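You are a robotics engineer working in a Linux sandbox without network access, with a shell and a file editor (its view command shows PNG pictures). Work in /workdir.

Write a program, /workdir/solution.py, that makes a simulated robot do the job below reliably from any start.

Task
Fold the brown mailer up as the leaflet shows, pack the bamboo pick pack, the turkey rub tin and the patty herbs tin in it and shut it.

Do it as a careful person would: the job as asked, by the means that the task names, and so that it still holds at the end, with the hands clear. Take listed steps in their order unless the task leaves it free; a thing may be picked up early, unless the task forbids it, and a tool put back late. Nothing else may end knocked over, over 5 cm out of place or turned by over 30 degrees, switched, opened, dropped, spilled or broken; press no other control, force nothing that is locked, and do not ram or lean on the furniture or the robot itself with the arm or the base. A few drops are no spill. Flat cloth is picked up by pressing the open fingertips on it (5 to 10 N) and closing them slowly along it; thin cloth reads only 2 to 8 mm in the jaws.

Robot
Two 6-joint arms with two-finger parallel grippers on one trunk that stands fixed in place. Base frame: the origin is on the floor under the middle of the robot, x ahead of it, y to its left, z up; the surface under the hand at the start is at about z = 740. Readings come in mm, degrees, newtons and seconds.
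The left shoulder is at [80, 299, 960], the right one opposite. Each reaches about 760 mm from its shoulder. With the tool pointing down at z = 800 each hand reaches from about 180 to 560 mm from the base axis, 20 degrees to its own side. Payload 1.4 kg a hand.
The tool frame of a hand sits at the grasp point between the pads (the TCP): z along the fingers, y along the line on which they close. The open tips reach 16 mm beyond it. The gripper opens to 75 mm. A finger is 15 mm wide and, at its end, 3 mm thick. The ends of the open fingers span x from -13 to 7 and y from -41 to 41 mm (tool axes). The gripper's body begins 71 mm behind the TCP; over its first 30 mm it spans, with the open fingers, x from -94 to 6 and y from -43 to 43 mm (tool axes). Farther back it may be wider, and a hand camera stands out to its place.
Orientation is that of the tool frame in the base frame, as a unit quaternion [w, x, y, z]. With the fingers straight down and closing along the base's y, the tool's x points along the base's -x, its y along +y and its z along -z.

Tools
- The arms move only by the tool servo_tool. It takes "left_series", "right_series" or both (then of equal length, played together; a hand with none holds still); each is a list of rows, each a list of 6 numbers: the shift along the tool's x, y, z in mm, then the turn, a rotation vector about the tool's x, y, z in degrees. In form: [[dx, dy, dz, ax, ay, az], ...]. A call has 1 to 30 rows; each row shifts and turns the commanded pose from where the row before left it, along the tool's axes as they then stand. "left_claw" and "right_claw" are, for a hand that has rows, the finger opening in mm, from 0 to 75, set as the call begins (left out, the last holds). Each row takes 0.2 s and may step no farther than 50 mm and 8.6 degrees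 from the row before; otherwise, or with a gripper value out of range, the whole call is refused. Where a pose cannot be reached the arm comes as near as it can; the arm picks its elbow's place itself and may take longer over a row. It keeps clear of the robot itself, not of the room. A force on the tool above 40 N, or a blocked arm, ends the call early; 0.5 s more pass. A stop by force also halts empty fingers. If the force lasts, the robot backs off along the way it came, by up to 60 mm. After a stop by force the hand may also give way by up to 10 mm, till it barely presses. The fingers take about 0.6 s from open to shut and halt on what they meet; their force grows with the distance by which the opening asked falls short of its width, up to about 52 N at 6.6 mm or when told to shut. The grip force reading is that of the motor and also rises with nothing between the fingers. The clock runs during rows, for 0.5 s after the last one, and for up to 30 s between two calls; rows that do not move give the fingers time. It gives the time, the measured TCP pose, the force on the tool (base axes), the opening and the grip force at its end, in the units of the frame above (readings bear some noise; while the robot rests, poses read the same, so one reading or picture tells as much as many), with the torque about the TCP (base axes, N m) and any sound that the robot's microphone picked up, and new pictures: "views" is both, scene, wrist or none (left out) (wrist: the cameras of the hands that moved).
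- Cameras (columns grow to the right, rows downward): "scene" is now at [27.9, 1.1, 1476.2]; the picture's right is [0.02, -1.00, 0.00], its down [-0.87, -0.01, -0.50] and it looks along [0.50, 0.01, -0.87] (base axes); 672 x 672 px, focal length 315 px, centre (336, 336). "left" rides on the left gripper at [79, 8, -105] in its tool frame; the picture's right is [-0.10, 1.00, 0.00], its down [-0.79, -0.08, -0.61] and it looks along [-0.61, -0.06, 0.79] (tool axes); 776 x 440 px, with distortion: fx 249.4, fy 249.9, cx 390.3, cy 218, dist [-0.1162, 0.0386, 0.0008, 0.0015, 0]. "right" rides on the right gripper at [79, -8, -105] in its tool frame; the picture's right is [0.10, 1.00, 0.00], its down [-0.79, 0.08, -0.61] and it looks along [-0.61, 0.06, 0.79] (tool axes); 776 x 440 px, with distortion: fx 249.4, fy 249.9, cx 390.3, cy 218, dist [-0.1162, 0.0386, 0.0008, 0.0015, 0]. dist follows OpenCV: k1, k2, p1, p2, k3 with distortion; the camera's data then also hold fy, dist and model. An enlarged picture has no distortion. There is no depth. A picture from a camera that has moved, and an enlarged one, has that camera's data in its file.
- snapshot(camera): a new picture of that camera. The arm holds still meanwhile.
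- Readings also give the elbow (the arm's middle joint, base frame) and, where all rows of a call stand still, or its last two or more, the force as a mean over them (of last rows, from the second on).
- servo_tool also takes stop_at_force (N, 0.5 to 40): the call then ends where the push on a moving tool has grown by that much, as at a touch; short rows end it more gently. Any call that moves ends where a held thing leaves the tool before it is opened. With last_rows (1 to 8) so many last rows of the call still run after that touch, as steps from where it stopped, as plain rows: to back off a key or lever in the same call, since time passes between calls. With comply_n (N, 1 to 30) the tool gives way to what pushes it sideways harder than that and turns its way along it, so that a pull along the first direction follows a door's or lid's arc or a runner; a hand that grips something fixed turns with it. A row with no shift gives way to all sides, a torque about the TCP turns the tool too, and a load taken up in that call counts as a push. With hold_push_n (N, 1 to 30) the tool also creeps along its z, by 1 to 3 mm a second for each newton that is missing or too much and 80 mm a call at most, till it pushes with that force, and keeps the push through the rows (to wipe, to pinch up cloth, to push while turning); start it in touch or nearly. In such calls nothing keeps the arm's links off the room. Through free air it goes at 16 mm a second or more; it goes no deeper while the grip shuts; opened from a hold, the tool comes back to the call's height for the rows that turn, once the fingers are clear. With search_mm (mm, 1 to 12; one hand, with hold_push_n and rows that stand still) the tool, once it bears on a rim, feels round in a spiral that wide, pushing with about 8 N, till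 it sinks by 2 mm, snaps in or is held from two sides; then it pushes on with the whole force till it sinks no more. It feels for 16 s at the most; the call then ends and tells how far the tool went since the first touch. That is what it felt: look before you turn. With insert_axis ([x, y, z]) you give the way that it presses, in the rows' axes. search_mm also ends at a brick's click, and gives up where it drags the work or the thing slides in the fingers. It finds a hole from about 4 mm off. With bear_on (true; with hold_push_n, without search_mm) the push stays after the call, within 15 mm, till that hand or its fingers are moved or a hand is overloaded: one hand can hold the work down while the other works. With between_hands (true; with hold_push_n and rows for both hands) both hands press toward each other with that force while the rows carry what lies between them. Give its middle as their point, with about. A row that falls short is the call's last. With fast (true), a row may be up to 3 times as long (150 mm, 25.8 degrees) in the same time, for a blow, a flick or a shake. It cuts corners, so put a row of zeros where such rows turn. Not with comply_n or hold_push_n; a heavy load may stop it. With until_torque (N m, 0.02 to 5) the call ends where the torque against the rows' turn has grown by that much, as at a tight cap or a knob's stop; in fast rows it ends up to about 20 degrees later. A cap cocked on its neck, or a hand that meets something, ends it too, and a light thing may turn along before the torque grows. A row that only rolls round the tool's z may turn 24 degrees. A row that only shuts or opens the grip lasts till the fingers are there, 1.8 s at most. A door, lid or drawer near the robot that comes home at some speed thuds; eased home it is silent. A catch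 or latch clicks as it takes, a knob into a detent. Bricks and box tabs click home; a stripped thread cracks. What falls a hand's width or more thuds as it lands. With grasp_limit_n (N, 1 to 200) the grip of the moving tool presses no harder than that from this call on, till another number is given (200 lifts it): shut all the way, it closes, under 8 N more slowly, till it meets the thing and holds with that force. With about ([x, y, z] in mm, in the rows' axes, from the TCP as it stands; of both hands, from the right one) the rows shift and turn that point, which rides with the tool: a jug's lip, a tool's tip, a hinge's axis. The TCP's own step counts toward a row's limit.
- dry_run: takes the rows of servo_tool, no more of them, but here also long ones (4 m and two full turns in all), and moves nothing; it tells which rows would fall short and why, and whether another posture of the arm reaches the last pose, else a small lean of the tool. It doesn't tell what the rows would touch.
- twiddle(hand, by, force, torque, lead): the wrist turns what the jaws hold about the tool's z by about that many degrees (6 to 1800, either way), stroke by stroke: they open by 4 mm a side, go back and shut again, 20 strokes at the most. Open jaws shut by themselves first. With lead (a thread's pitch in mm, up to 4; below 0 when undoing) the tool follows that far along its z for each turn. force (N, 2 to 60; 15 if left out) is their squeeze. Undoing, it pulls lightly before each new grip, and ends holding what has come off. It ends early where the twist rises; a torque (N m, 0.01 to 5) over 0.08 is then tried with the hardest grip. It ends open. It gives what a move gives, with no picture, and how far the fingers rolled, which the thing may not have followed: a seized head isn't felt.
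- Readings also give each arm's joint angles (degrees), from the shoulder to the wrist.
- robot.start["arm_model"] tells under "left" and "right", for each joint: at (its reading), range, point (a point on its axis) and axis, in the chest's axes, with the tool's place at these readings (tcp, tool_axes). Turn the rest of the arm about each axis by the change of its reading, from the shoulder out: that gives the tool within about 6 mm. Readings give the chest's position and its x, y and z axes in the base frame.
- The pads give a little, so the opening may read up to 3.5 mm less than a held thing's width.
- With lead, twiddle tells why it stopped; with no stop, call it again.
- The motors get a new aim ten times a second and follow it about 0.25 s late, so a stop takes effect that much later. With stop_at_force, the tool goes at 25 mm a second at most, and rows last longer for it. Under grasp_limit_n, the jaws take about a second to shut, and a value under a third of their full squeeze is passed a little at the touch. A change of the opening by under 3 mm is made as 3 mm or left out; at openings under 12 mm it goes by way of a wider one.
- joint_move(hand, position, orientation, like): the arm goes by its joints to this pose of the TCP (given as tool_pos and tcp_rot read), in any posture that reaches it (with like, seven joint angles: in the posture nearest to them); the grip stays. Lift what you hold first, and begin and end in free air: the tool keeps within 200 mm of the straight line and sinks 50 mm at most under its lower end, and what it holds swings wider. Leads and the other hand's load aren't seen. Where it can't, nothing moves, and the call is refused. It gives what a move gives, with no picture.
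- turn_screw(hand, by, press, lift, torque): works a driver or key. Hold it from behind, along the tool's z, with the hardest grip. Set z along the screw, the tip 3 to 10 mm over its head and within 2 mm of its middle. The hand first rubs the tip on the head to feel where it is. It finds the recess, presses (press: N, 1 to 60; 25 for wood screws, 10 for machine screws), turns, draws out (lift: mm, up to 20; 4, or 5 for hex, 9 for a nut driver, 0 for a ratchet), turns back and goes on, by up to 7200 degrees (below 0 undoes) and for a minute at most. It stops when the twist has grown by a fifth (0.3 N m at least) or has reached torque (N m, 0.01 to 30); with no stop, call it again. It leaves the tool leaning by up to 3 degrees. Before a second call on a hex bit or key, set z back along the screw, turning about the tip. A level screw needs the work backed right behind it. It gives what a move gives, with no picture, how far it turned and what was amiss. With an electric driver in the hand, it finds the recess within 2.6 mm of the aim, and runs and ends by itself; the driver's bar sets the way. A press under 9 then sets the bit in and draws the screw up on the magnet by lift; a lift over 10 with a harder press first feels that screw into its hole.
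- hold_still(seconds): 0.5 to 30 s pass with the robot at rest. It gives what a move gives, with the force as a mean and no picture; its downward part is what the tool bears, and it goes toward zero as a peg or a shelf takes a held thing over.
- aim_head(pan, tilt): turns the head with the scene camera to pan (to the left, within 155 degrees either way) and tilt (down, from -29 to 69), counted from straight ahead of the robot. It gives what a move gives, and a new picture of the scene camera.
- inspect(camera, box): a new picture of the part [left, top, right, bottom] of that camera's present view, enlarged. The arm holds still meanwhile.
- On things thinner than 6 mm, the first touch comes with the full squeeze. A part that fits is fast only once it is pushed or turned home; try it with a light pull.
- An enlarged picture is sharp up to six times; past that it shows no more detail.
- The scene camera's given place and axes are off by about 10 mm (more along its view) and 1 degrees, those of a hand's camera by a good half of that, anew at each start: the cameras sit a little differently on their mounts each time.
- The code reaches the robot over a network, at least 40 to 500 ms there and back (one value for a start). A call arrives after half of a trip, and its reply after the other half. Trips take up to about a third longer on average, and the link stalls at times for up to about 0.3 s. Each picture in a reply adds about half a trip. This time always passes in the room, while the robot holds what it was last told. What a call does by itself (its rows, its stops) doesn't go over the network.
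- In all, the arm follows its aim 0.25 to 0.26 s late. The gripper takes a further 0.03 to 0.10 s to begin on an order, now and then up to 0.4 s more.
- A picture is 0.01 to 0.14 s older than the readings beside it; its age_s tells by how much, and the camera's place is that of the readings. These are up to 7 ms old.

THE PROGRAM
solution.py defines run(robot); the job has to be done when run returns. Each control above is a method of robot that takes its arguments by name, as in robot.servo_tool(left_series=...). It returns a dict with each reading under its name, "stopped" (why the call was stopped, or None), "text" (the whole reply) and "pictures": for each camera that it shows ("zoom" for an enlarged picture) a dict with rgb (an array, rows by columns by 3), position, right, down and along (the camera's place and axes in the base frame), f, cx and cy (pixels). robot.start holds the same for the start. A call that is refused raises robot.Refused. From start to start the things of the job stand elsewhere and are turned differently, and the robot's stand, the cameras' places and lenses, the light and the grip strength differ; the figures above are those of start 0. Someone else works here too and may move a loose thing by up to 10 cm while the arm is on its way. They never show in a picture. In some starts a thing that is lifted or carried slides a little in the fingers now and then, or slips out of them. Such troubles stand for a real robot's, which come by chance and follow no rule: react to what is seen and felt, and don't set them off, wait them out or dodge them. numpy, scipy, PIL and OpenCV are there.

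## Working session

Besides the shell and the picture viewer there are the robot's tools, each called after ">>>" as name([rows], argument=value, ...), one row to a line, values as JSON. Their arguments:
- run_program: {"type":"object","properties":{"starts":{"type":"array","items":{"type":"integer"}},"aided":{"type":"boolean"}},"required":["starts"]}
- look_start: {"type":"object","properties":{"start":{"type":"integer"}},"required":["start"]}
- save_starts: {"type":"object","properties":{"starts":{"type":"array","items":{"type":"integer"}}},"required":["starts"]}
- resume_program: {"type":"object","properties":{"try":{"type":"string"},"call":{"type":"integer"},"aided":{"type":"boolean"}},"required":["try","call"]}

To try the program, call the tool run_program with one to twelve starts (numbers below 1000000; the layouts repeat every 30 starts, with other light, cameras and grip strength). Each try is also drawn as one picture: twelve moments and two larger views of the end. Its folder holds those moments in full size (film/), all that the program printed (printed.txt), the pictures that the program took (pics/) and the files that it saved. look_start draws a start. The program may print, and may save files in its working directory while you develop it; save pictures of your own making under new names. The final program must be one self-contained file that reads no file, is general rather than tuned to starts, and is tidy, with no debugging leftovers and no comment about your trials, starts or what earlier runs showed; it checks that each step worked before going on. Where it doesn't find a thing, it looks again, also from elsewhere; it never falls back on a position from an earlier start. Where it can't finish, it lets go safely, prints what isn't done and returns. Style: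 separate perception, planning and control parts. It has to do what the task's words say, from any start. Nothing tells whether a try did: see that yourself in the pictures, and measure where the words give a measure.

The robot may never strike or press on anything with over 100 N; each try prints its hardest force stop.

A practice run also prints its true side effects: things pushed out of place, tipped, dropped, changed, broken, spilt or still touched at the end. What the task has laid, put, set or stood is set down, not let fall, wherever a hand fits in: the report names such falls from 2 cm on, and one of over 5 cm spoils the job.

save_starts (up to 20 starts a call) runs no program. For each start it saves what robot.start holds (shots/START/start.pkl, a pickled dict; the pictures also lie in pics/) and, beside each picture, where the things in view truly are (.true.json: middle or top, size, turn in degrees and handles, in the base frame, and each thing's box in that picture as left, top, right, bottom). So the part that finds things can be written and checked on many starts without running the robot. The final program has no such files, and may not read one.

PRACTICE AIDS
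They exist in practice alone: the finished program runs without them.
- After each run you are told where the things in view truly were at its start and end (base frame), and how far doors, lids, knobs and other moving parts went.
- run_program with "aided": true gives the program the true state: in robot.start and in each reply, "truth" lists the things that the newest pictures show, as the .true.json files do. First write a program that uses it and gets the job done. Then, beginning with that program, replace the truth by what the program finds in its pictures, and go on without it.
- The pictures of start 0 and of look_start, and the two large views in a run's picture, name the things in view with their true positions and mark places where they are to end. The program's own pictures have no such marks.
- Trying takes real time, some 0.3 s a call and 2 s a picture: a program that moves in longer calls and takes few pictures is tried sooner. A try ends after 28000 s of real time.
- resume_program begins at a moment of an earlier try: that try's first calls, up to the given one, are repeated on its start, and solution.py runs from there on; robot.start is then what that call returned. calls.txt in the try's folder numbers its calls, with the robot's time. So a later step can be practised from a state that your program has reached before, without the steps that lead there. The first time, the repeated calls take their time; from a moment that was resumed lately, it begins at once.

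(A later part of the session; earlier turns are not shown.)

```bash
cd /workdir && cat src/36_track.py src/20_mailer.py
```

```text
# ======================================================================================
# Perception: the mailer in any state of folding
#
# The edges of its panels are matched to the pictures of all cameras at once: where card meets
# something else by the change of hue, where card lies before card by the change of light.
# ======================================================================================

class Edges:
    """Points along the cut edges and the creases of all panels, on the flat blank."""

    def __init__(self, spacing=6.0):
        panels, points, normals, cut = [], [], [], []
        for index, (name, panel) in enumerate(PANELS.items()):
            for edge, (a, b) in enumerate(zip(panel.outline, np.roll(panel.outline, -1, 0))):
                along, count = unit([*(b - a), 0]), int(np.linalg.norm(b - a) // spacing)
                on_crease = np.linalg.norm(np.cross(panel.axis, [*(a + b) / 2, CARD / 2] - panel.pivot)) < 0.5
                if edge not in panel.joined or (on_crease and panel.parent):
                    for share in (np.arange(count) + 0.5) / max(count, 1):
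                        panels.append(index)
                        points.append([*(a + share * (b - a)), CARD / 2])
                        normals.append([along[1], -along[0], 0])
                        cut.append(not on_crease)
        self.panels, self.points, self.normals, self.cut = map(np.array, (panels, points, normals, cut))


def hangs_on(name, crease):
    return name is not None and (name == crease or hangs_on(PANELS[name].parent, crease))


def _panel_map():
    """Which panel covers each square millimetre of the blank, counted from 1."""
    cells = np.zeros((500, 500), np.uint8)
    for index, panel in enumerate(PANELS.values()):
        cv2.fillPoly(cells, [np.round(panel.outline + MAP_ORIGIN).astype(np.int32)], index + 1)
    return cells.T


EDGES = Edges()
MAP_ORIGIN = np.array([250, 160])
PANEL_MAP = _panel_map()
MOVED_BY = np.array([[hangs_on(name, crease) for crease in CREASES] for name in PANELS])


def first_hits(frames, eye, points):
    """How far before each point the line of sight first meets a panel: below 0 behind it, minus infinity if it meets none."""
    turns, shifts = frames[:, :3, :3], frames[:, :3, 3]
    origins, rays = (eye - shifts)[:, None] @ turns, (points - eye) @ turns
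    shares = (CARD / 2 - origins[..., 2]) / (rays[..., 2] + 1e-9)
    cells = np.clip(origins[..., :2] + shares[..., None] * rays[..., :2] + MAP_ORIGIN + 0.5, 0, 499).astype(int)
    hit = (PANEL_MAP[cells[..., 0], cells[..., 1]] == np.arange(1, len(frames) + 1)[:, None]) & (shares > 0)
    return (1 - np.where(hit, shares, np.inf).min(0)) * np.linalg.norm(points - eye, axis=1)


class SeenEdges:
    """The mailer's edge points as a camera would see them.  `across` points out of the panel, square to the line of sight."""

    def __init__(self, mailer, eye):
        frames = np.array([mailer.frame(name) for name in PANELS])
        turns = frames[EDGES.panels, :3, :3]
        middles = np.einsum("nij,nj->ni", turns, EDGES.points) + frames[EDGES.panels, :3, 3]
        outward, faces = np.einsum("nij,nj->ni", turns, EDGES.normals), turns[:, :, 2]
        rays = (middles - eye) / np.linalg.norm(middles - eye, axis=1)[:, None]
        across = np.cross(np.cross(faces, outward), rays)
        self.length = np.linalg.norm(across, axis=1) + 1e-9
        self.breadth = np.abs((across * outward).sum(1)) / self.length
        self.across = across * (np.sign((across * outward).sum(1)) / self.length)[:, None]
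        self.outward, self.middles = outward, middles
        thickness = CARD / 2 * np.where(EDGES.cut, np.abs((faces * self.across).sum(1)), 1)
        self.rims = middles + thickness[:, None] * self.across
        visible = first_hits(frames, eye, middles - 2 * outward) < 2
        backdrop = first_hits(frames, eye, self.rims + 2.5 * self.across)
        folds = np.abs([0, *mailer.angles.values()])[EDGES.panels] > 45
        self.skyline = visible & np.isinf(backdrop)
        self.inner = visible & np.isfinite(backdrop) & (backdrop < 2) & (EDGES.cut | folds)


class Sight:
    """What a picture says of the card: how much each pixel is like it, and where it has sharp lines.  NaN where hidden."""

    def __init__(self, view, card_brownness, obstacles):
        self.view, self.eye = view, view.camera[:3, 3]
        hidden = np.zeros(view.rgb.shape[:2], np.uint8)
        for part in obstacles:
            pixels = view.pixels(part)
            pixels = np.clip(pixels[np.isfinite(pixels[:, 0])], -9999, 9999).astype(np.int32)
            if len(pixels) > 2:
                cv2.fillConvexPoly(hidden, cv2.convexHull(pixels), 1)
        hues = hue(view.rgb)
        coloured = np.abs(hues[..., 0] + 0.62 * hues[..., 1] - 0.02) > 0.3
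        hidden |= cv2.dilate(cv2.morphologyEx(coloured.astype(np.uint8), cv2.MORPH_OPEN, np.ones((3, 3))), np.ones((7, 7)))
        unknown = np.where(hidden, np.nan, 0).astype(np.float32)
        self.brown = np.minimum(brownness(view.rgb) - card_brownness, 0.1) + unknown
        self.card = np.clip((self.brown + 0.24) / 0.16, 0, 1)
        light = np.log(view.rgb[..., 0] + view.rgb[..., 1] + 30)
        slopes = [cv2.Sobel(light, cv2.CV_32F, dx, 1 - dx) ** 2 for dx in (0, 1)]
        ridges = np.sqrt(cv2.GaussianBlur(sum(slopes), (0, 0), 1.2))
        self.ridges = ridges / np.median(ridges[brownness(view.rgb) > card_brownness - 0.3]) + unknown
        self.lines = np.clip((cv2.dilate(np.nan_to_num(self.ridges), np.ones((5, 5))) - 2.2) / 2, 0, 1) + unknown

    def read(self, picture, points):
        return self.sample(picture, self.view.pixels(points))

    @staticmethod
    def sample(picture, pixels):
        flat = np.nan_to_num(pixels, nan=-9, posinf=-9, neginf=-9).astype(np.float32).reshape(-1, pixels.shape[-2], 2)
        return cv2.remap(picture, flat, None, cv2.INTER_LINEAR, borderValue=np.nan).reshape(pixels.shape[:-1])

    def support(self, edges, slack, move=lambda points: points):
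        """How much the picture speaks for these edges, each within some slack.  `move` may give many places for them."""
        depth = np.minimum(slack / (edges.breadth + 1e-3), 14)[:, None]
        inside = self.read(self.card, move(edges.middles - depth * edges.outward))
        outside = self.read(self.card, move(edges.rims + slack * edges.across))
        lines = self.read(self.lines, move(edges.middles))
        weight = edges.length * np.minimum(edges.breadth / 0.25, 1)
        score = np.nan_to_num(inside - 1) + np.nan_to_num(inside * (1 - 1.7 * outside)) * edges.skyline
        return (weight * score + edges.length * np.nan_to_num(inside * 0.6 * (lines - 0.4)) * edges.inner).sum(-1)

    def offsets(self, edges, span):
        """How far across each edge point the nearest fitting edge of the picture lies, and how sure it is (NaN if hidden)."""
        points = np.where(edges.skyline[:, None], edges.rims, edges.middles)
        pixels = self.view.pixels(points)
        steps = self.view.pixels(points + edges.across) - pixels
        pixel = (steps / np.linalg.norm(steps, axis=1)[:, None])[:, None]
        offsets = np.linspace(-span, span, int(2 * span) + 9)
        line = pixels[:, None] + offsets[:, None] * steps[:, None]
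        gate = self.sample(self.card, line - 3 * pixel) * (1 - self.sample(self.card, line + 3 * pixel))
        drop = self.sample(self.brown, line - pixel) - self.sample(self.brown, line + pixel)
        ridges = self.sample(self.ridges, line)
        strength = np.where(edges.skyline[:, None], drop / 0.15, ridges / 4)
        fitting = np.where(edges.skyline[:, None], gate, (ridges > 2.8) * self.sample(self.card, line))
        peaks = (strength > np.roll(strength, 1, 1)) & (strength >= np.roll(strength, -1, 1))
        weight = np.nan_to_num(peaks * fitting * np.exp(-0.5 * (offsets / span) ** 2) / np.maximum(strength, 1) ** 0.7)
        found, score = peak_offsets(np.nan_to_num(strength), weight, offsets)
        trust = np.clip(2 * score - 0.5, 0, 1) * edges.length * (edges.skyline + 0.4 * edges.inner)
        return found, trust + 0 * gate[:, len(offsets) // 2]


class Tracker:
    """Fits the mailer to pictures, beginning with what is expected.

    A crease is the less sure, the more it is expected to have moved since it was last seen; `doubts` holds the least
    spread for each.  `holds` lists the gripped panels, each with points between the fingers (base frame) and where on
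    the flat blank these are.
    """

    PIVOT = PANELS["back"].pivot

    def __init__(self, expected, seen, doubts, sights, holds):
        self.expected, self.sights, self.holds = expected, sights, holds
        self.changes = np.array([expected.angles[crease] - seen.angles[crease] for crease in CREASES])
        rocking = [2, 10, 2] if abs(expected.tilt()) > 8 else [0.2, 0.2, 0.2]
        folding = np.maximum([doubts[crease] for crease in CREASES], (10 + 0.4 * np.abs(self.changes)) * (self.changes != 0))
        self.spreads = np.r_[25, 25, rocking, 8, folding]

    def state(self, values):
        """The mailer after a shift and a turn about its back crease, and with its creases folded further."""
        place = self.expected.place @ pose(self.PIVOT) @ twist(values[:6]) @ pose(-self.PIVOT)
        return Mailer(place, dict(zip(CREASES, values[6:] + list(self.expected.angles.values()))))

    def locate(self, reach):
        """The best fit within a reach of the expected place, and the share of the outline in view that agrees with it."""
        values = self._refine(np.zeros(len(self.spreads)), [], (4, 4))[0]
        values = self._search_place(values, reach)
        if np.abs(self.changes).max() > 20:
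            values = max([values] + [np.r_[values[:6], -share * self.changes] for share in np.linspace(0, 1, 21)], key=self._merit)
        for index in 6 + np.flatnonzero(self.spreads[6:] > 5):
            values = self._search_angle(values, index)
        values, agreement = self._refine(values, self.sights, (14, 10, 7, 5, 3, 3))
        return self.state(values), agreement

    def _search_place(self, values, reach):
        mailer, step = self.state(values), max(reach / 10, 5)
        edges = [SeenEdges(mailer, sight.eye) for sight in self.sights]
        shifts = np.stack(np.meshgrid(*[np.arange(-reach, reach + 1, step)] * 2, [0]), -1).reshape(-1, 3)
        pivot, best = carry(mailer.place, self.PIVOT), (-np.inf, None)
        for yaw in np.arange(-reach, reach + 1, 2 * step) / 4:
            def move(points):
                return carry(about(pivot, rot_z(yaw)), points) + (shifts @ self.expected.place[:3, :3].T * [1, 1, 0])[:, None]
            scores = sum(sight.support(seen, step, move) for sight, seen in zip(self.sights, edges))
            scores -= 0.2 * np.linalg.norm(shifts, axis=1) + 0.5 * abs(yaw)
            if scores.max() > best[0]:
                best = scores.max(), np.r_[shifts[scores.argmax()], 0, 0, yaw, np.zeros(len(CREASES))]
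        return values + best[1]

    def _search_angle(self, values, index):
        crease = CREASES[index - 6]
        panel, spread = PANELS[crease], self.spreads[index]
        lever = np.linalg.norm(np.cross(panel.axis, EDGES.points[MOVED_BY[EDGES.panels, index - 6]] - panel.pivot), axis=1).max()
        step = min(np.degrees(7 / lever), 4)
        changes = np.arange(-(2.5 * spread // step), 2.5 * spread // step + 1) * step
        changes = changes[np.abs(self.expected.angles[crease] + changes - 75) < 105]
        return max([values] + [np.r_[values[:index], change, values[index + 1:]] for change in changes], key=self._merit)

    def _merit(self, values):
        mailer = self.state(values)
        return (sum(sight.support(SeenEdges(mailer, sight.eye), 4) for sight in self.sights)
                - 2 * np.abs(values / self.spreads)[6:].sum() - np.log1p(self._slips(mailer)[0] ** 2).sum())

    def _slopes(self, mailer, panels, points, directions):
        """How far points of panels move along directions, for each unit of each value."""
        axes = np.vstack([mailer.place[:3, :3].T] + [mailer.direction(crease, *PANELS[crease].axis) for crease in CREASES])
        pivots = np.array([carry(mailer.place, self.PIVOT)] * 3 + [mailer.point(crease, *PANELS[crease].pivot) for crease in CREASES])
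        turning = np.radians(np.cross(points, directions) @ axes.T - directions @ np.cross(axes, pivots).T)
        turning[:, 3:] *= MOVED_BY[panels]
        return np.c_[directions @ self.expected.place[:3, :3], turning]

    def _slips(self, mailer):
        """How far the gripped panels are from the fingers, in units of what is likely; and the slopes of that."""
        misses, slopes = [np.zeros(0)], [np.zeros((0, len(self.spreads)))]
        for name, points, on_blank in self.holds:
            frame = mailer.frame(name)
            for direction in (frame[:3, :3] / [5, 5, 1.5]).T:
                misses.append((points - carry(frame, on_blank)) @ direction)
                slopes.append(self._slopes(mailer, list(PANELS).index(name), carry(frame, on_blank), np.tile(direction, (len(points), 1))))
        return np.concatenate(misses), np.vstack(slopes)

    def _refine(self, values, sights, spans):
        """Robust least squares on the edges.  Each camera may sit a little off its known place."""
        count, agreed, in_view = len(values), 0, 0
        play = np.concatenate([self.spreads] + [[0.3] * 3 + [0.02] * 3 if sight.view.name == "scene" else [1.5] * 3 + [0.5] * 3
                                                for sight in sights])
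        values = np.r_[values, np.zeros(len(play) - count)]
        for span in spans:
            mailer, agreed, in_view = self.state(values[:count]), 0, 0
            misses, slopes = self._slips(mailer)
            rows = [(misses, np.pad(slopes, ((0, 0), (0, len(play) - count))), np.ones(len(misses)))]
            for index, sight in enumerate(sights):
                edges, own = SeenEdges(mailer, sight.eye), slice(count + 6 * index, count + 6 * index + 6)
                slopes = np.zeros((len(edges.rims), len(play)))
                slopes[:, :count] = self._slopes(mailer, EDGES.panels, edges.rims, edges.across)
                slopes[:, own] = np.c_[edges.across, np.radians(np.cross(edges.rims - sight.eye, edges.across))]
                drift = (slopes[:, own] @ values[own])[:, None] * edges.across
                edges.rims, edges.middles = edges.rims + drift, edges.middles + drift
                found, trust = sight.offsets(edges, span)
                used, scale = trust > 0, max(span / 3.5, 1.2)
                rows.append((found[used] / scale, slopes[used] / scale, 0.4 * trust[used]))
                clear = edges.skyline & np.isfinite(trust) & (edges.breadth > 0.2)
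                agreed, in_view = agreed + (clear & used & (np.abs(found) < 2)).sum(), in_view + clear.sum()
            misses, slopes, trust = (np.concatenate(column) for column in zip(*rows))
            step = np.zeros(len(play))
            for _ in range(4):
                weighted = slopes.T * trust / (1 + (misses - slopes @ step) ** 2)
                step = np.linalg.solve(weighted @ slopes + np.diag(play ** -2.0), weighted @ misses - values / play ** 2)
            values = values + step
        return values[:count], agreed / (in_view + 20)
# ======================================================================================
# Models: the mailer
#
# Mailer frame: origin under the middle of its floor, x to its right, y to its lid, z up.
# Panels are named by kind, with "+" or "-" for the side of x on which they lie.
# ======================================================================================

CARD = 3.0
HALF_DEPTH = 56.4
HALF_LENGTH = 98.2
WALL = 63.0
EAR_X = 95.0
WING_X = 87.0
HINGE = 119.5
LID = 109.5


class Panel:
    """A flat piece of the blank.  Its outline runs anticlockwise; cut edges are the free ones."""

    def __init__(self, parent, pivot, axis, outline, joined):
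        self.parent = parent
        self.pivot = np.array([*pivot, CARD / 2])
        self.axis = np.array([*axis, 0.0])
        self.outline = np.array(outline, float)
        self.joined = set(joined)

    def mirrored(self, flip_x):
        """The same panel on the other side of the y axis (flip_x) or of the x axis."""
        flip = np.array([-1, 1] if flip_x else [1, -1])
        count = len(self.outline)
        return Panel(self.parent, self.pivot[:2] * flip, -self.axis[:2] * flip, (self.outline * flip)[::-1],
                     [(count - 2 - edge) % count for edge in self.joined])


def _both_halves(half):
    return half + [(-x, y) for x, y in half[::-1]]


def _build_panels():
    notch = [(4, -109.2), (8.5, -112.5), (11, -119.4)]
    corner = [(83, 264), (81.3, 272.6), (76.4, 280), (69, 284.8), (60.5, 286.5)]
    panels = {
        "floor": Panel(None, (0, 0), (1, 0), _both_halves([(98.2, -56.4), (98.2, 56.4)]), range(4)),
        "front": Panel("floor", (0, -56.4), (-1, 0), _both_halves(notch + [(96, -119.4), (96, -56.4)]), [3, 4, 5]),
        "back": Panel("floor", (0, 56.4), (1, 0), _both_halves([(96, 56.4), (96, 119.5)]), range(4)),
        "lid": Panel("back", (0, 119.5), (1, 0), _both_halves([(88.3, 119.5), (88.3, 229)]), range(4)),
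        "tuck": Panel("lid", (0, 229), (1, 0), _both_halves([(83, 229)] + corner), [11]),
    }
    back_ear = Panel("back", (95, 0), (0, -1),
                     [(95, 59.3), (144.5, 59.3), (148.3, 63), (148.3, 101), (123, 115.3), (95, 117.4)], [5])
    front_ear = back_ear.mirrored(flip_x=False)
    front_ear.parent = "front"
    right_side = {
        "back_ear": back_ear,
        "front_ear": front_ear,
        "outer": Panel("floor", (98.2, 0), (0, -1), [(98.2, -58), (162.2, -58), (162.2, 58), (98.2, 58)], [1, 3]),
        "rim": Panel("outer+", (161.2, 0), (0, -1), [(161.2, -53.6), (168, -53.6), (168, 53.6), (161.2, 53.6)], [1, 3]),
        "inner": Panel("rim+", (168, 0), (0, -1), [(168, -53.6), (230.2, -51.3), (230.2, 51.3), (168, 53.6)], [3]),
        "wing": Panel("lid", (87, 0), (0, -1),
                      [(87, 122), (97, 123.3), (110, 129.8), (122, 140.5), (133, 154.2), (141.8, 168), (141.8, 203.8),
                       (87, 223.3)], [7]),
    }
    for name, panel in right_side.items():
        panels[name + "+"] = panel
        panels[name + "-"] = panel.mirrored(flip_x=True)
        panels[name + "-"].parent = panel.parent.replace("+", "-")
    return panels


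PANELS = _build_panels()
CREASES = list(PANELS)[1:]
SIDES = {1: "+", -1: "-"}
DOUBLE_WALL = {"outer": 90, "rim": 80, "inner": 99, "front_ear": 90, "back_ear": 90}


class Mailer:
    """Where the mailer is and how far each crease is folded."""

    def __init__(self, place, angles=None):
        self.place = place
        self.angles = {**dict.fromkeys(CREASES, 0.0), **(angles or {})}
        self._frames = {"floor": place}

    def folded(self, angles):
        return Mailer(self.place, {**self.angles, **angles})

    def moved(self, place):
        return Mailer(place, self.angles)

    def way_to(self, place, angles, steps=3):
        """The states through which the mailer comes to another place and other folds."""
        return [Mailer(blend(self.place, place, share),
                       {crease: angle + share * (angles.get(crease, angle) - angle) for crease, angle in self.angles.items()})
                for share in np.arange(1, steps + 1) / steps]

    def frame(self, name):
        """The pose that takes a panel's points from the flat blank to the base frame."""
        if name not in self._frames:
            panel = PANELS[name]
            self._frames[name] = self.frame(panel.parent) @ about(panel.pivot, turn(panel.axis * self.angles[name]))
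        return self._frames[name]

    def point(self, name, *flat):
        return carry(self.frame(name), flat)

    def direction(self, name, *flat):
        return self.frame(name)[:3, :3] @ np.array(flat, float)

    def tilt(self):
        return np.degrees(np.arcsin(-self.place[2, 1]))

    def rocked(self, tilt):
        """The mailer rocked back over its back crease, so that its front is in the air."""
        return self.moved(self.place @ about(PANELS["back"].pivot, rot_x(-tilt)))

    def heeled(self, side, tilt):
        """The mailer heeled over to a side, whose outer wall stays flat on the table."""
        outer = "outer" + SIDES[side]
        return self.moved(self.place @ about(PANELS[outer].pivot, rot_y(side * tilt))).folded({outer: tilt})
```

```bash
cd /workdir && cat src/66_pack.py src/40_plan.py src/21_items.py; cat dev/harness.py
```

```text
# ======================================================================================
# Steps: packing
# ======================================================================================

GENTLE_GRIP = 10.0


def set_box_free(job):
    """Leaves the box standing at its home, with both hands out of the way."""
    if job.holder is None:
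        job.park(*HANDS)
        job.look()
        if apart(job.mailer.place, job.layout.at()) < 35:
            return
        hold_front_wall(job, hand_for(job.mailer.place))
    job.rig.line(job.holder, wall_grip(job.mailer.folded({"front": 88}), job.holder))
    job.let_go(job.holder)
    job.park(*HANDS)
    job.look()


def pick_up(job, item):
    """Takes an item off the table.  Gives the hand that has it, and the pose in which it took it."""
    rig = job.rig
    job.find_items([item])
    for _ in range(6):
        if not job.layout.is_handy(item, job.places):
            stow(job, item, job.mailer.point("floor", 0, 0, 0))
            continue
        hand = hand_for(job.places[item])
        rig.swing({hand: raised(item_pick(rig.arms[hand], item, job.places) @ item_seat(item), 45)}, claws={hand: WIDE_OPEN})
        if item_in_view(job, hand, item) < 15:
            break
        job.park(hand)
        job.find_items([item])
    else:
        raise Trouble(f"the {item.name} could not be reached")
    tool = item_pick(rig.arms[hand], item, job.places) @ item_seat(item)
    rig.line(hand, raised(tool, 24))
    rig.settle(hand, within=2)
    rig.line(hand, tool, speed=60)
    job.grips[hand] = item.name
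    rig.line(hand, tool, claw=0, grasp_limit_n=GENTLE_GRIP, wait=7)
    rig.line(hand, raised(tool, 26), speed=60)
    return hand, tool


def is_held(job, hand, item):
    return -6 < job.rig.opening(hand) - item.width < 4


def check_held(job, hand, item):
    if not is_held(job, hand, item):
        raise Trouble(f"the {item.name} is not in the hand")


def put_back(job, hand, tool):
    """Sets an item down where it was taken."""
    rig, now = job.rig, job.rig.goal[hand].tool
    if np.linalg.norm((now - tool)[:2, 3]) > 5:
        rig.line(hand, raised(now, tool[2, 3] + 80 - now[2, 3]))
        rig.glide(hand, raised(tool, 80))
    rig.line(hand, tool, speed=60)


def put_in(job, item, hand):
    rig, seat = job.rig, item_seat(item)
    check_held(job, hand, item)
    rig.glide(hand, item_way_in(job.mailer, item, hand)[0] @ seat)
    check_held(job, hand, item)
    job.look()
    way = [frame @ seat for frame in item_way_in(job.mailer, item, hand)]
    rig.line(hand, *way[:4])
    check_held(job, hand, item)
    rig.settle(hand, within=1.5)
    rig.line(hand, *way[4:], speed=40)
    del job.grips[hand]
    rig.line(hand, way[-1], claw=item.width + 9, grasp_limit_n=200, wait=2)
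    rig.line(hand, backed_off(way[-1], 100))
    job.stand_by(hand)
    job.park(hand)


def place_inside(job, item):
    """Where an item lies on the mailer's floor (in the mailer's frame), or None."""
    sighting = find_item(job.rig.close_view(job.mailer.point("floor", 0, 0, 20), 150), item, CARD)
    if sighting is None:
        return None
    place = inverse(job.mailer.place) @ sighting[0]
    return place if abs(place[0, 3]) < HALF_LENGTH and abs(place[1, 3]) < HALF_DEPTH else None


def bring_to_berth(job, item, place):
    hand = "left" if place[0, 3] < -10 else "right"
    way = nudge(job.mailer, hand, item, place)
    job.stand_by(hand)
    job.rig.swing({hand: way[0].tool}, claws={hand: 0})
    job.rig.line(hand, way[1])
    job.rig.settle(hand, within=2)
    job.rig.line(hand, *way[2:-1], speed=50)
    job.rig.line(hand, way[-1])
    job.stand_by(hand)
    job.park(hand)


def pack(job, item):
    set_box_free(job)
    if place_inside(job, item) is None:
        hand, tool = pick_up(job, item)
        try:
            put_in(job, item, hand)
        finally:
            if hand in job.grips and is_held(job, hand, item):
                put_back(job, hand, tool)
    for nudges_left in (2, 1, 0):
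        job.look()
        place = place_inside(job, item)
        if place is None:
            raise Trouble(f"the {item.name} is not seen in the mailer")
        if item.is_berthed(place) or not nudges_left:
            break
        bring_to_berth(job, item, place)
    job.places.pop(item, None)


# ======================================================================================
# Planning: hand poses
# ======================================================================================

DOWN = np.array([0.0, 0.0, -1.0])


class Aim:
    """A true tool pose to go to, and the force (and torque, N mm) with which a point of the tool is to push there."""

    def __init__(self, tool, force=(0, 0, 0), point=TIP, torque=(0, 0, 0)):
        self.tool, self.force, self.point = tool, np.array(force, float), np.array(point, float)
        self.torque = np.array(torque, float)

    def place(self):
        return carry(self.tool, self.point)

    def against(self, pushing):
        """This aim for a hand that also has to bear the push of another."""
        return Aim(self.tool, self.force - pushing.force, self.point,
                   self.torque - np.cross(pushing.place() - self.place(), pushing.force))


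def hand_turn(heading, lean, roll=0.0):
    """Fingers leaning from straight down toward a heading.  At roll 0 the camera trails, at 90 it is on their right."""
    return rot_z(heading) @ rot_y(-lean) @ rot_z(roll) @ POINTING_DOWN


def tool_at(place, rotation, point=TIP):
    """The tool pose that puts a point of the tool at this place."""
    return pose(np.asarray(place, float) - rotation @ np.asarray(point, float), rotation)


def other(hand):
    return "right" if hand == "left" else "left"


def outward(hand):
    return 1 if hand == "left" else -1


def parked(hand):
    return tool_at([270, outward(hand) * 400, 950], hand_turn(0, 0))


def calibration_poses(hand, place):
    """Varied poses from which the hand camera sees much of the blank."""
    side = outward(hand)
    middle = carry(place, [0, 40, 0])
    middle[:2] = np.clip(middle[0], 400, 480), side * max(side * middle[1], -50)
    settings = [(-30, 70, 110, 20, 10, 10), (-20, 60, 80, 45, 40, -60), (40, -20, 100, 45, 20, 50),
                (0, 100, 80, 80, 35, 85), (-60, -30, 90, 20, 25, -75), (50, 40, 120, 10, 35, 0),
                (-10, -50, 80, 60, 10, -20)]
    return [tool_at(middle + [dx, side * dy, height], hand_turn(-side * heading, lean, side * roll))
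            for dx, dy, height, heading, lean, roll in settings]


def side_of(hand):
    """The side of the mailer's x on which a hand works."""
    return -outward(hand)


def attitude(mailer, hand, inward, back, spin):
    """Fingers leaning toward the mailer's middle and toward its back.  Spin 0: camera outward, 90: to the front."""
    side = side_of(hand)
    return (rot_z(yaw_of(mailer.place)) @ rot_y(side * inward) @ rot_x(back) @ rot_z(90 + side * (90 - spin))
            @ POINTING_DOWN)


def beside(mailer, hand):
    """Where a hand waits between two jobs on its side of the mailer."""
    return tool_at(mailer.point("floor", side_of(hand) * 265, -30, 135), attitude(mailer, hand, 25, 12, 45))


def backed_off(tool, distance):
    return shifted(tool, -distance * tool[:3, 2])


def raised(tool, height):
    return shifted(tool, -height * DOWN)


def leading_corner(rotation, opening, direction):
    """The point of the fingertips that comes first in a direction (tool frame)."""
    corners = np.array([[x, side * (opening / 2 + 3), TIP[2]] for x in (-7, 6) for side in (-1, 1)])
    lead = corners @ rotation.T @ unit(direction)
    weights = np.exp(lead - lead.max())
    return weights @ corners / weights.sum()


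def touch(place, rotation, direction, force=(0, 0, 0), opening=0):
    """The fingertips touching a place as they come along a direction."""
    corner = leading_corner(rotation, opening, direction)
    return Aim(tool_at(place, rotation, corner), force, corner)


def grip(mailer, panel, spot, heading, face, force=(0, 0, 0)):
    """The fingertips on both faces of a panel, pointing along a heading of the flat blank; tool y is its z * face."""
    z, y = mailer.direction(panel, cos(heading), sin(heading), 0), mailer.direction(panel, 0, 0, face)
    return Aim(tool_at(mailer.point(panel, *spot, CARD / 2), np.c_[np.cross(y, z), y, z]), force)


def between(table, key):
    """A row of a table, interpolated at a value of its first column."""
    table = np.array(table, float)
    return [np.interp(key, table[:, 0], column) for column in table.T[1:]]


# ======================================================================================
# Models: the things to pack
# ======================================================================================

class Item:
    """A thing to pack.  Its frame is under its middle, x along its length.  Its berth is in the mailer's frame."""

    def __init__(self, name, colour, length, width, height, berth):
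        self.name, self.colour, self.width, self.height, self.berth = name, np.array(colour), width, height, berth
        self.round = length == width
        if self.round:
            outline = [(width / 2 * cos(angle), width / 2 * sin(angle)) for angle in range(0, 360, 15)]
        else:
            outline = [(x * length / 2, y * width / 2) for x in (-1, 0, 1) for y in (-1, 1)]
        self.corners = np.array([(x, y, z) for x, y in outline for z in (0, height)], float)
        self.radius = np.linalg.norm(outline, axis=1).max()

    def is_berthed(self, place):
        """Whether it lies clear of where the wings and the tuck flap come down, and of the other items' berths."""
        return np.all(np.abs(place[:2, 3] - self.berth) < ([9, 6] if self.round else [25, 4]))


ITEMS = (Item("bamboo pick pack", (0.29, -1.42), 100, 40, 18, (0, 34)),
         Item("turkey rub tin", (1.04, -0.44), 53, 53, 20, (36, -12)),
         Item("patty herbs tin", (-0.48, -0.70), 53, 53, 20, (-36, -12)))


"""Development only: logging, truth, checkpoints, data set."""
import sys, os, time, pickle, glob, traceback, copy
import core
from core import *
np.set_printoptions(precision=1,suppress=True,linewidth=200)
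MOCK=False; AIDED=True; WRISTS=True
LOG=open('log.txt','a'); T0=time.time()
def log(*a): print(*a,file=LOG,flush=True)
core.print=log
class Wrap:
    def __init__(s,robot,n=0): s.r=robot; s.n=n; s.start=robot.start; s.Refused=robot.Refused; s.last=robot.start
    def __getattr__(s,k):
        def f(**kw):
            s.n+=1; r=getattr(s.r,k)(**kw); s.last=r
            sh=[q for q in r if 'out of reach' in q]
            if sh or r.get('stopped'): log('  !!',s.n,k,r.get('stopped'),[(q[:5],str(r[q])[:150]) for q in sh])
            if r.get('heard'): log('  sound',s.n,r['heard'])
            return r
        return f
NAMES={'front wall':'front','back wall':'back','lid':'lid','tuck flap':'tuck'}
for a,b in (('front ear','front_ear'),('back ear','back_ear'),('outer wall','outer'),('wall top','rim'),('inner wall','inner'),('lid wing','wing')):
    NAMES['right '+a]=b+'+'; NAMES['left '+a]=b+'-'
SHORT={n:(n[0]+'e'+n[-1] if 'ear' in n else n[0]+n[-1] if n[-1] in '+-' else n[0].upper()) for n in PANELS}
PIV={'wing':(87,172.8),'front_ear':(95,-88.8),'back_ear':(95,88.8),'rim':(161.2,0),'outer':(98.2,0),'inner':(168,0),'lid':(0,119.5),'tuck':(0,229),'back':(0,56.4),'front':(0,-56.4)}
def fmt(a): return ' '.join(f'{SHORT[k]}{v:.0f}' for k,v in a.items() if abs(v)>1.5)
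def true_mailer(things,old=None):
    """Mailer in the true base frame from a truth list."""
    ang={NAMES[t['name'][13:]]:t['now'] for t in things if 'now' in t}
    m=[t for t in things if t['name']=='brown mailer']
    place=on_table(*m[0]['centre'][:2],m[0]['yaw']) if m else old.place
    ml=Mailer(np.eye(4),{**(old.angles if old else {}),**ang}); src=[];dst=[]
    for t in things:
        n=NAMES.get(t['name'][13:])
        if not n: continue
        k=PANELS[n].parent; ok=True
        while k!='floor': ok&=k in ang; k=PANELS[k].parent
        if ok: p=PIV[n.rstrip('+-')]; src.append(ml.point(n,p[0]*(-1 if n[-1]=='-' else 1),p[1],1.4)); dst.append(t['pivot'])
    if m: src.append((0,0,1.4)); dst.append(m[0]['centre'])
    if len(src)>=3:
        v=minimise(lambda v:np.r_[(carry(place@twist(v),src)-dst).ravel(),v[3:]*.1],np.zeros(6),5); place=place@twist(v)
    if np.degrees(np.arccos(min(place[2,2],1)))<1.2 and place[2,3]<742: place=levelled(place)
    ml.place=place
    return ml,ang
def truth_text(r):
    o=''; ang={}
    for t in r.get('truth') or []:
        n=t['name']
        if n=='brown mailer': o=f"[{t['centre'][0]:.0f},{t['centre'][1]:.0f},{t['yaw']:.0f}"+(f" t{t['tilt']:.0f}" if t['tilt']>1 else '')+'] '+o
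        elif 'now' in t: ang[NAMES[n[13:]]]=t['now']
        elif 'centre' in t and JOB and JOB[0].step_name[:3] in ('lay','pac','shu'):
            c=np.array(t['centre']); m=[u for u in r['truth'] if u['name']=='brown mailer']
            if m and np.linalg.norm(c[:2]-m[0]['centre'][:2])<90: c=carry(inverse(on_table(*m[0]['centre'][:2],m[0]['yaw'])),c); n=n.upper()
            o+=f"{n[:3]}({c[0]:.0f},{c[1]:.0f},{c[2]:.0f}) "
    return o+fmt({k:v for k,v in ang.items() if not (JOB and k in JOB[0].latched)})
JOB=[]; LAST_T=['']
def where():
    st=[f for f in traceback.extract_stack() if f.filename.endswith(('core.py','solution.py')) and f.name not in('work','line','follow','swing','run','carry_out','look','locate','<genexpr>')]
    return '>'.join(f.name for f in st[-2:])+f':{st[-1].lineno}' if st else ''
play0=Rig._play
def play(rig,aims,claws=None,**k):
    try: play0(rig,aims,claws,**k)
    finally:
        if not MOCK:
            job=JOB[0]; I=job.mailer.place[:3,:3].T if job.mailer else np.eye(3); o=''
            for h in aims:
                g=rig.goal[h]; f=lambda v:','.join(f'{x:.0f}' for x in v)
                o+=f" {h[0]}<{f(I@(rig.point(h,g.point)-g.place()))}|{f(I@rig.push(h,g.point))}|{rig.opening(h):.1f}>"
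            light(job)
            t=truth_text(rig.reply); log(rig.robot.n,where(),o,t if t!=LAST_T[0] else ''); LAST_T[0]=t
Rig._play=play
RIG_KEYS=('sent','goal','joints','trim','leads'); JOB_KEYS=('mailer','seen','holder','grips','seats','places','latched','step_name')
def light(job):
    with open('light.pkl','ab') as f: pickle.dump((job.rig.robot.n,{k:getattr(job.rig,k) for k in RIG_KEYS},{k:getattr(job,k) for k in JOB_KEYS}),f)
def load_at(robot,run,start,step,call):
    """State right after a moving call (or a look) of an earlier try."""
    job=load(robot,run,start,step); f=open(f'/workdir/runs/{run:03d}_start{start}/light.pkl','rb'); got=None
    try:
        while True:
            r=pickle.load(f)
            if r[0]<=call: got=r
    except EOFError: pass
    job.rig.__dict__.update(got[1]); job.__dict__.update(got[2]); job.rig.robot.n=call; job.rig.reply=robot.start
    return job
def slim(v):
    v=copy.copy(v); v.rgb=None; v.raw=cv2.imencode('.png',v.raw)[1]; return v
def fat(v):
    v.raw=cv2.imdecode(v.raw,1); v.rgb=cv2.GaussianBlur(v.raw.astype(np.float32),(0,0),0.8); return v
def gauge_from(job,things):
    m=[t for t in things if t['name']=='brown mailer']
    if m: job.gauge=job.mailer.place@inverse(on_table(*m[0]['centre'][:2],m[0]['yaw'])); log('gauge',job.gauge[:2,3],f'{yaw_of(job.gauge):.2f}')
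THINGS={}; view0=Rig.view; locate0=Tracker.locate; look0=Job.look
def view(rig,*a,**k):
    v=view0(rig,*a,**k); THINGS.update({t['name']:t for t in rig.robot.last.get('truth') or []}); return v
Rig.view=view
def look(job,*a,**k):
    if MOCK: job.seen=job.mailer; return
    THINGS.clear(); look0(job,*a,**k); light(job)
Job.look=look
def locate(tr,reach):
    t0=time.time(); m,agree=locate0(tr,reach); job=JOB[0]; rig=job.rig; ml,ang,err=m,{},''
    if THINGS and hasattr(job,'gauge'):
        ml,ang=true_mailer(list(THINGS.values()),Mailer(inverse(job.gauge)@m.place,m.angles)); ml=Mailer(job.gauge@ml.place,ml.angles)
        e=difference(m.place,ml.place); err=' '.join(f'{SHORT[c]}{m.angles[c]-ml.angles[c]:+.0f}' for c in ang if abs(m.angles[c]-ml.angles[c])>4)
        if np.linalg.norm(e[:2])>3 or abs(e[5])>1.2 or abs(m.tilt()-ml.tilt())>2: err+=f' {e}'
    pickle.dump(dict(where=where(),step=job.step_name,views={s.view.name:slim(s.view) for s in tr.sights},prior=tr.expected,truth=ml,known=list(ang),arms=rig.arms,holds=tr.holds,
        spreads=dict(zip(CREASES,tr.spreads[6:])),seen=job.seen,levels={k:np.median(v) for k,v in rig.calibration.card_brownness.items()},
        joints={h:rig.read_joints(h) for h in HANDS},openings={h:rig.opening(h) for h in HANDS},holder=job.holder,grips=dict(job.grips)),open(f'look_{rig.robot.n:03d}.pkl','wb'))
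    log(rig.robot.n,'LOOK',where(),m.place[:2,3],f'{yaw_of(m.place):.1f}',f'tilt {m.tilt():.0f}' if abs(m.tilt())>1 else '',fmt({c:a for c,a in m.angles.items() if abs(a)>4 and c not in job.latched}),
        f'| off {apart(tr.expected.place,m.place):.0f} a{agree:.2f}',f'ERR {err}' if err else '',f"t={rig.reply['time']:.0f} real={time.time()-T0:.0f}")
    return m,agree
Tracker.locate=locate
inside0=core.place_inside
def inside(job,item):
    p=inside0(job,item); log('inside',item.name[:3],None if p is None else p[:2,3],truth_text(job.rig.robot.last)); return p
core.place_inside=inside
Rig.reply_of_picture=property(lambda rig:rig.robot.last)
Item.__reduce__=lambda s:(item_named,(s.name,))
def item_named(n): return next(i for i in ITEMS if i.name==n)
def save(job,name):
    if MOCK: return
    rb=job.rig.robot; job.rig.robot=None
    for v,_,_ in job.rig.calibration.fingertips: v.raw=v.rgb=None
    pickle.dump((rb.n,job),open(f'ck_{name}.pkl','wb')); job.rig.robot=rb
def load(robot,run,start,name):
    n,job=pickle.load(open(f'/workdir/runs/{run:03d}_start{start}/ck_{name}.pkl','rb')); job.rig.robot=Wrap(robot,n); JOB[:]=[job]
    return job
def new_job(robot):
    job=Job(Wrap(robot)); JOB[:]=[job]; job.step_name=''; return job
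def go(job,first=0,last=99,tries=None):
    if tries: core.TRIES=tries
    for i,(name,step) in enumerate(core.STEPS):
        if not first<=i<=last: continue
        job.step_name=name; log(f'=== {i} {name} call {job.rig.robot.n}'); save(job,i)
        if not carry_out(job,name,step): log('FAILED',i,name); print('FAILED',i,name); return False
        if step is calibrate and not MOCK:
            c=job.rig.calibration; n=len(c.sightings); m=c._misses(np.concatenate([c.arms[h].errors for h in HANDS]+[c.scene_errors]+c.places))
            log('cal',[s[0][0] for s in c.sightings].count('l'),'of',n,'tips',len(c.fingertips),'rms',np.sqrt((m[:6*n]**2).reshape(-1,6).mean(0)),'scene',c.scene_errors,m[6*n+4*len(c.fingertips):][:6*len(c.places)])
            gauge_from(job,job.rig.robot.last.get('truth') or [])
        if step is survey: log('front',job.layout.table.front,'home',job.layout.home,'flat',job.layout.flat[0,3],{i.name[:3]:p[:2,3] for i,p in job.places.items()})
    save(job,min(last+1,len(core.STEPS))); log('END call',job.rig.robot.n); return True
def quiet(f):
    def run(robot):
        try: f(robot)
        except Exception as e:
            log('EXC',[f'{os.path.basename(t.filename)}:{t.lineno}' for t in traceback.extract_tb(e.__traceback__)[1:]],repr(e)); print('EXC',repr(e))
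            if MOCK: raise
    return run
def peek(job,panel=None,hand=None):
    """Logs the true state, and where a hand's leading point is on a panel."""
    THINGS.clear(); job.rig.close_view(job.mailer.point('floor',0,40,40),300)
    for h in HANDS: job.rig.view(h)
    ml,ang=true_mailer(list(THINGS.values()),Mailer(inverse(job.gauge)@job.mailer.place,job.mailer.angles)); ml=Mailer(job.gauge@ml.place,ml.angles); o=''
    if panel: o=carry(inverse(ml.frame(panel)),job.rig.point(hand,job.rig.goal[hand].point))
    log('  TRUE',ml.place[:2,3],f'{yaw_of(ml.place):.1f} tilt {ml.tilt():.0f}',fmt({k:v for k,v in ang.items() if k in('lid','tuck','wing+','wing-')}),o); return ml
```

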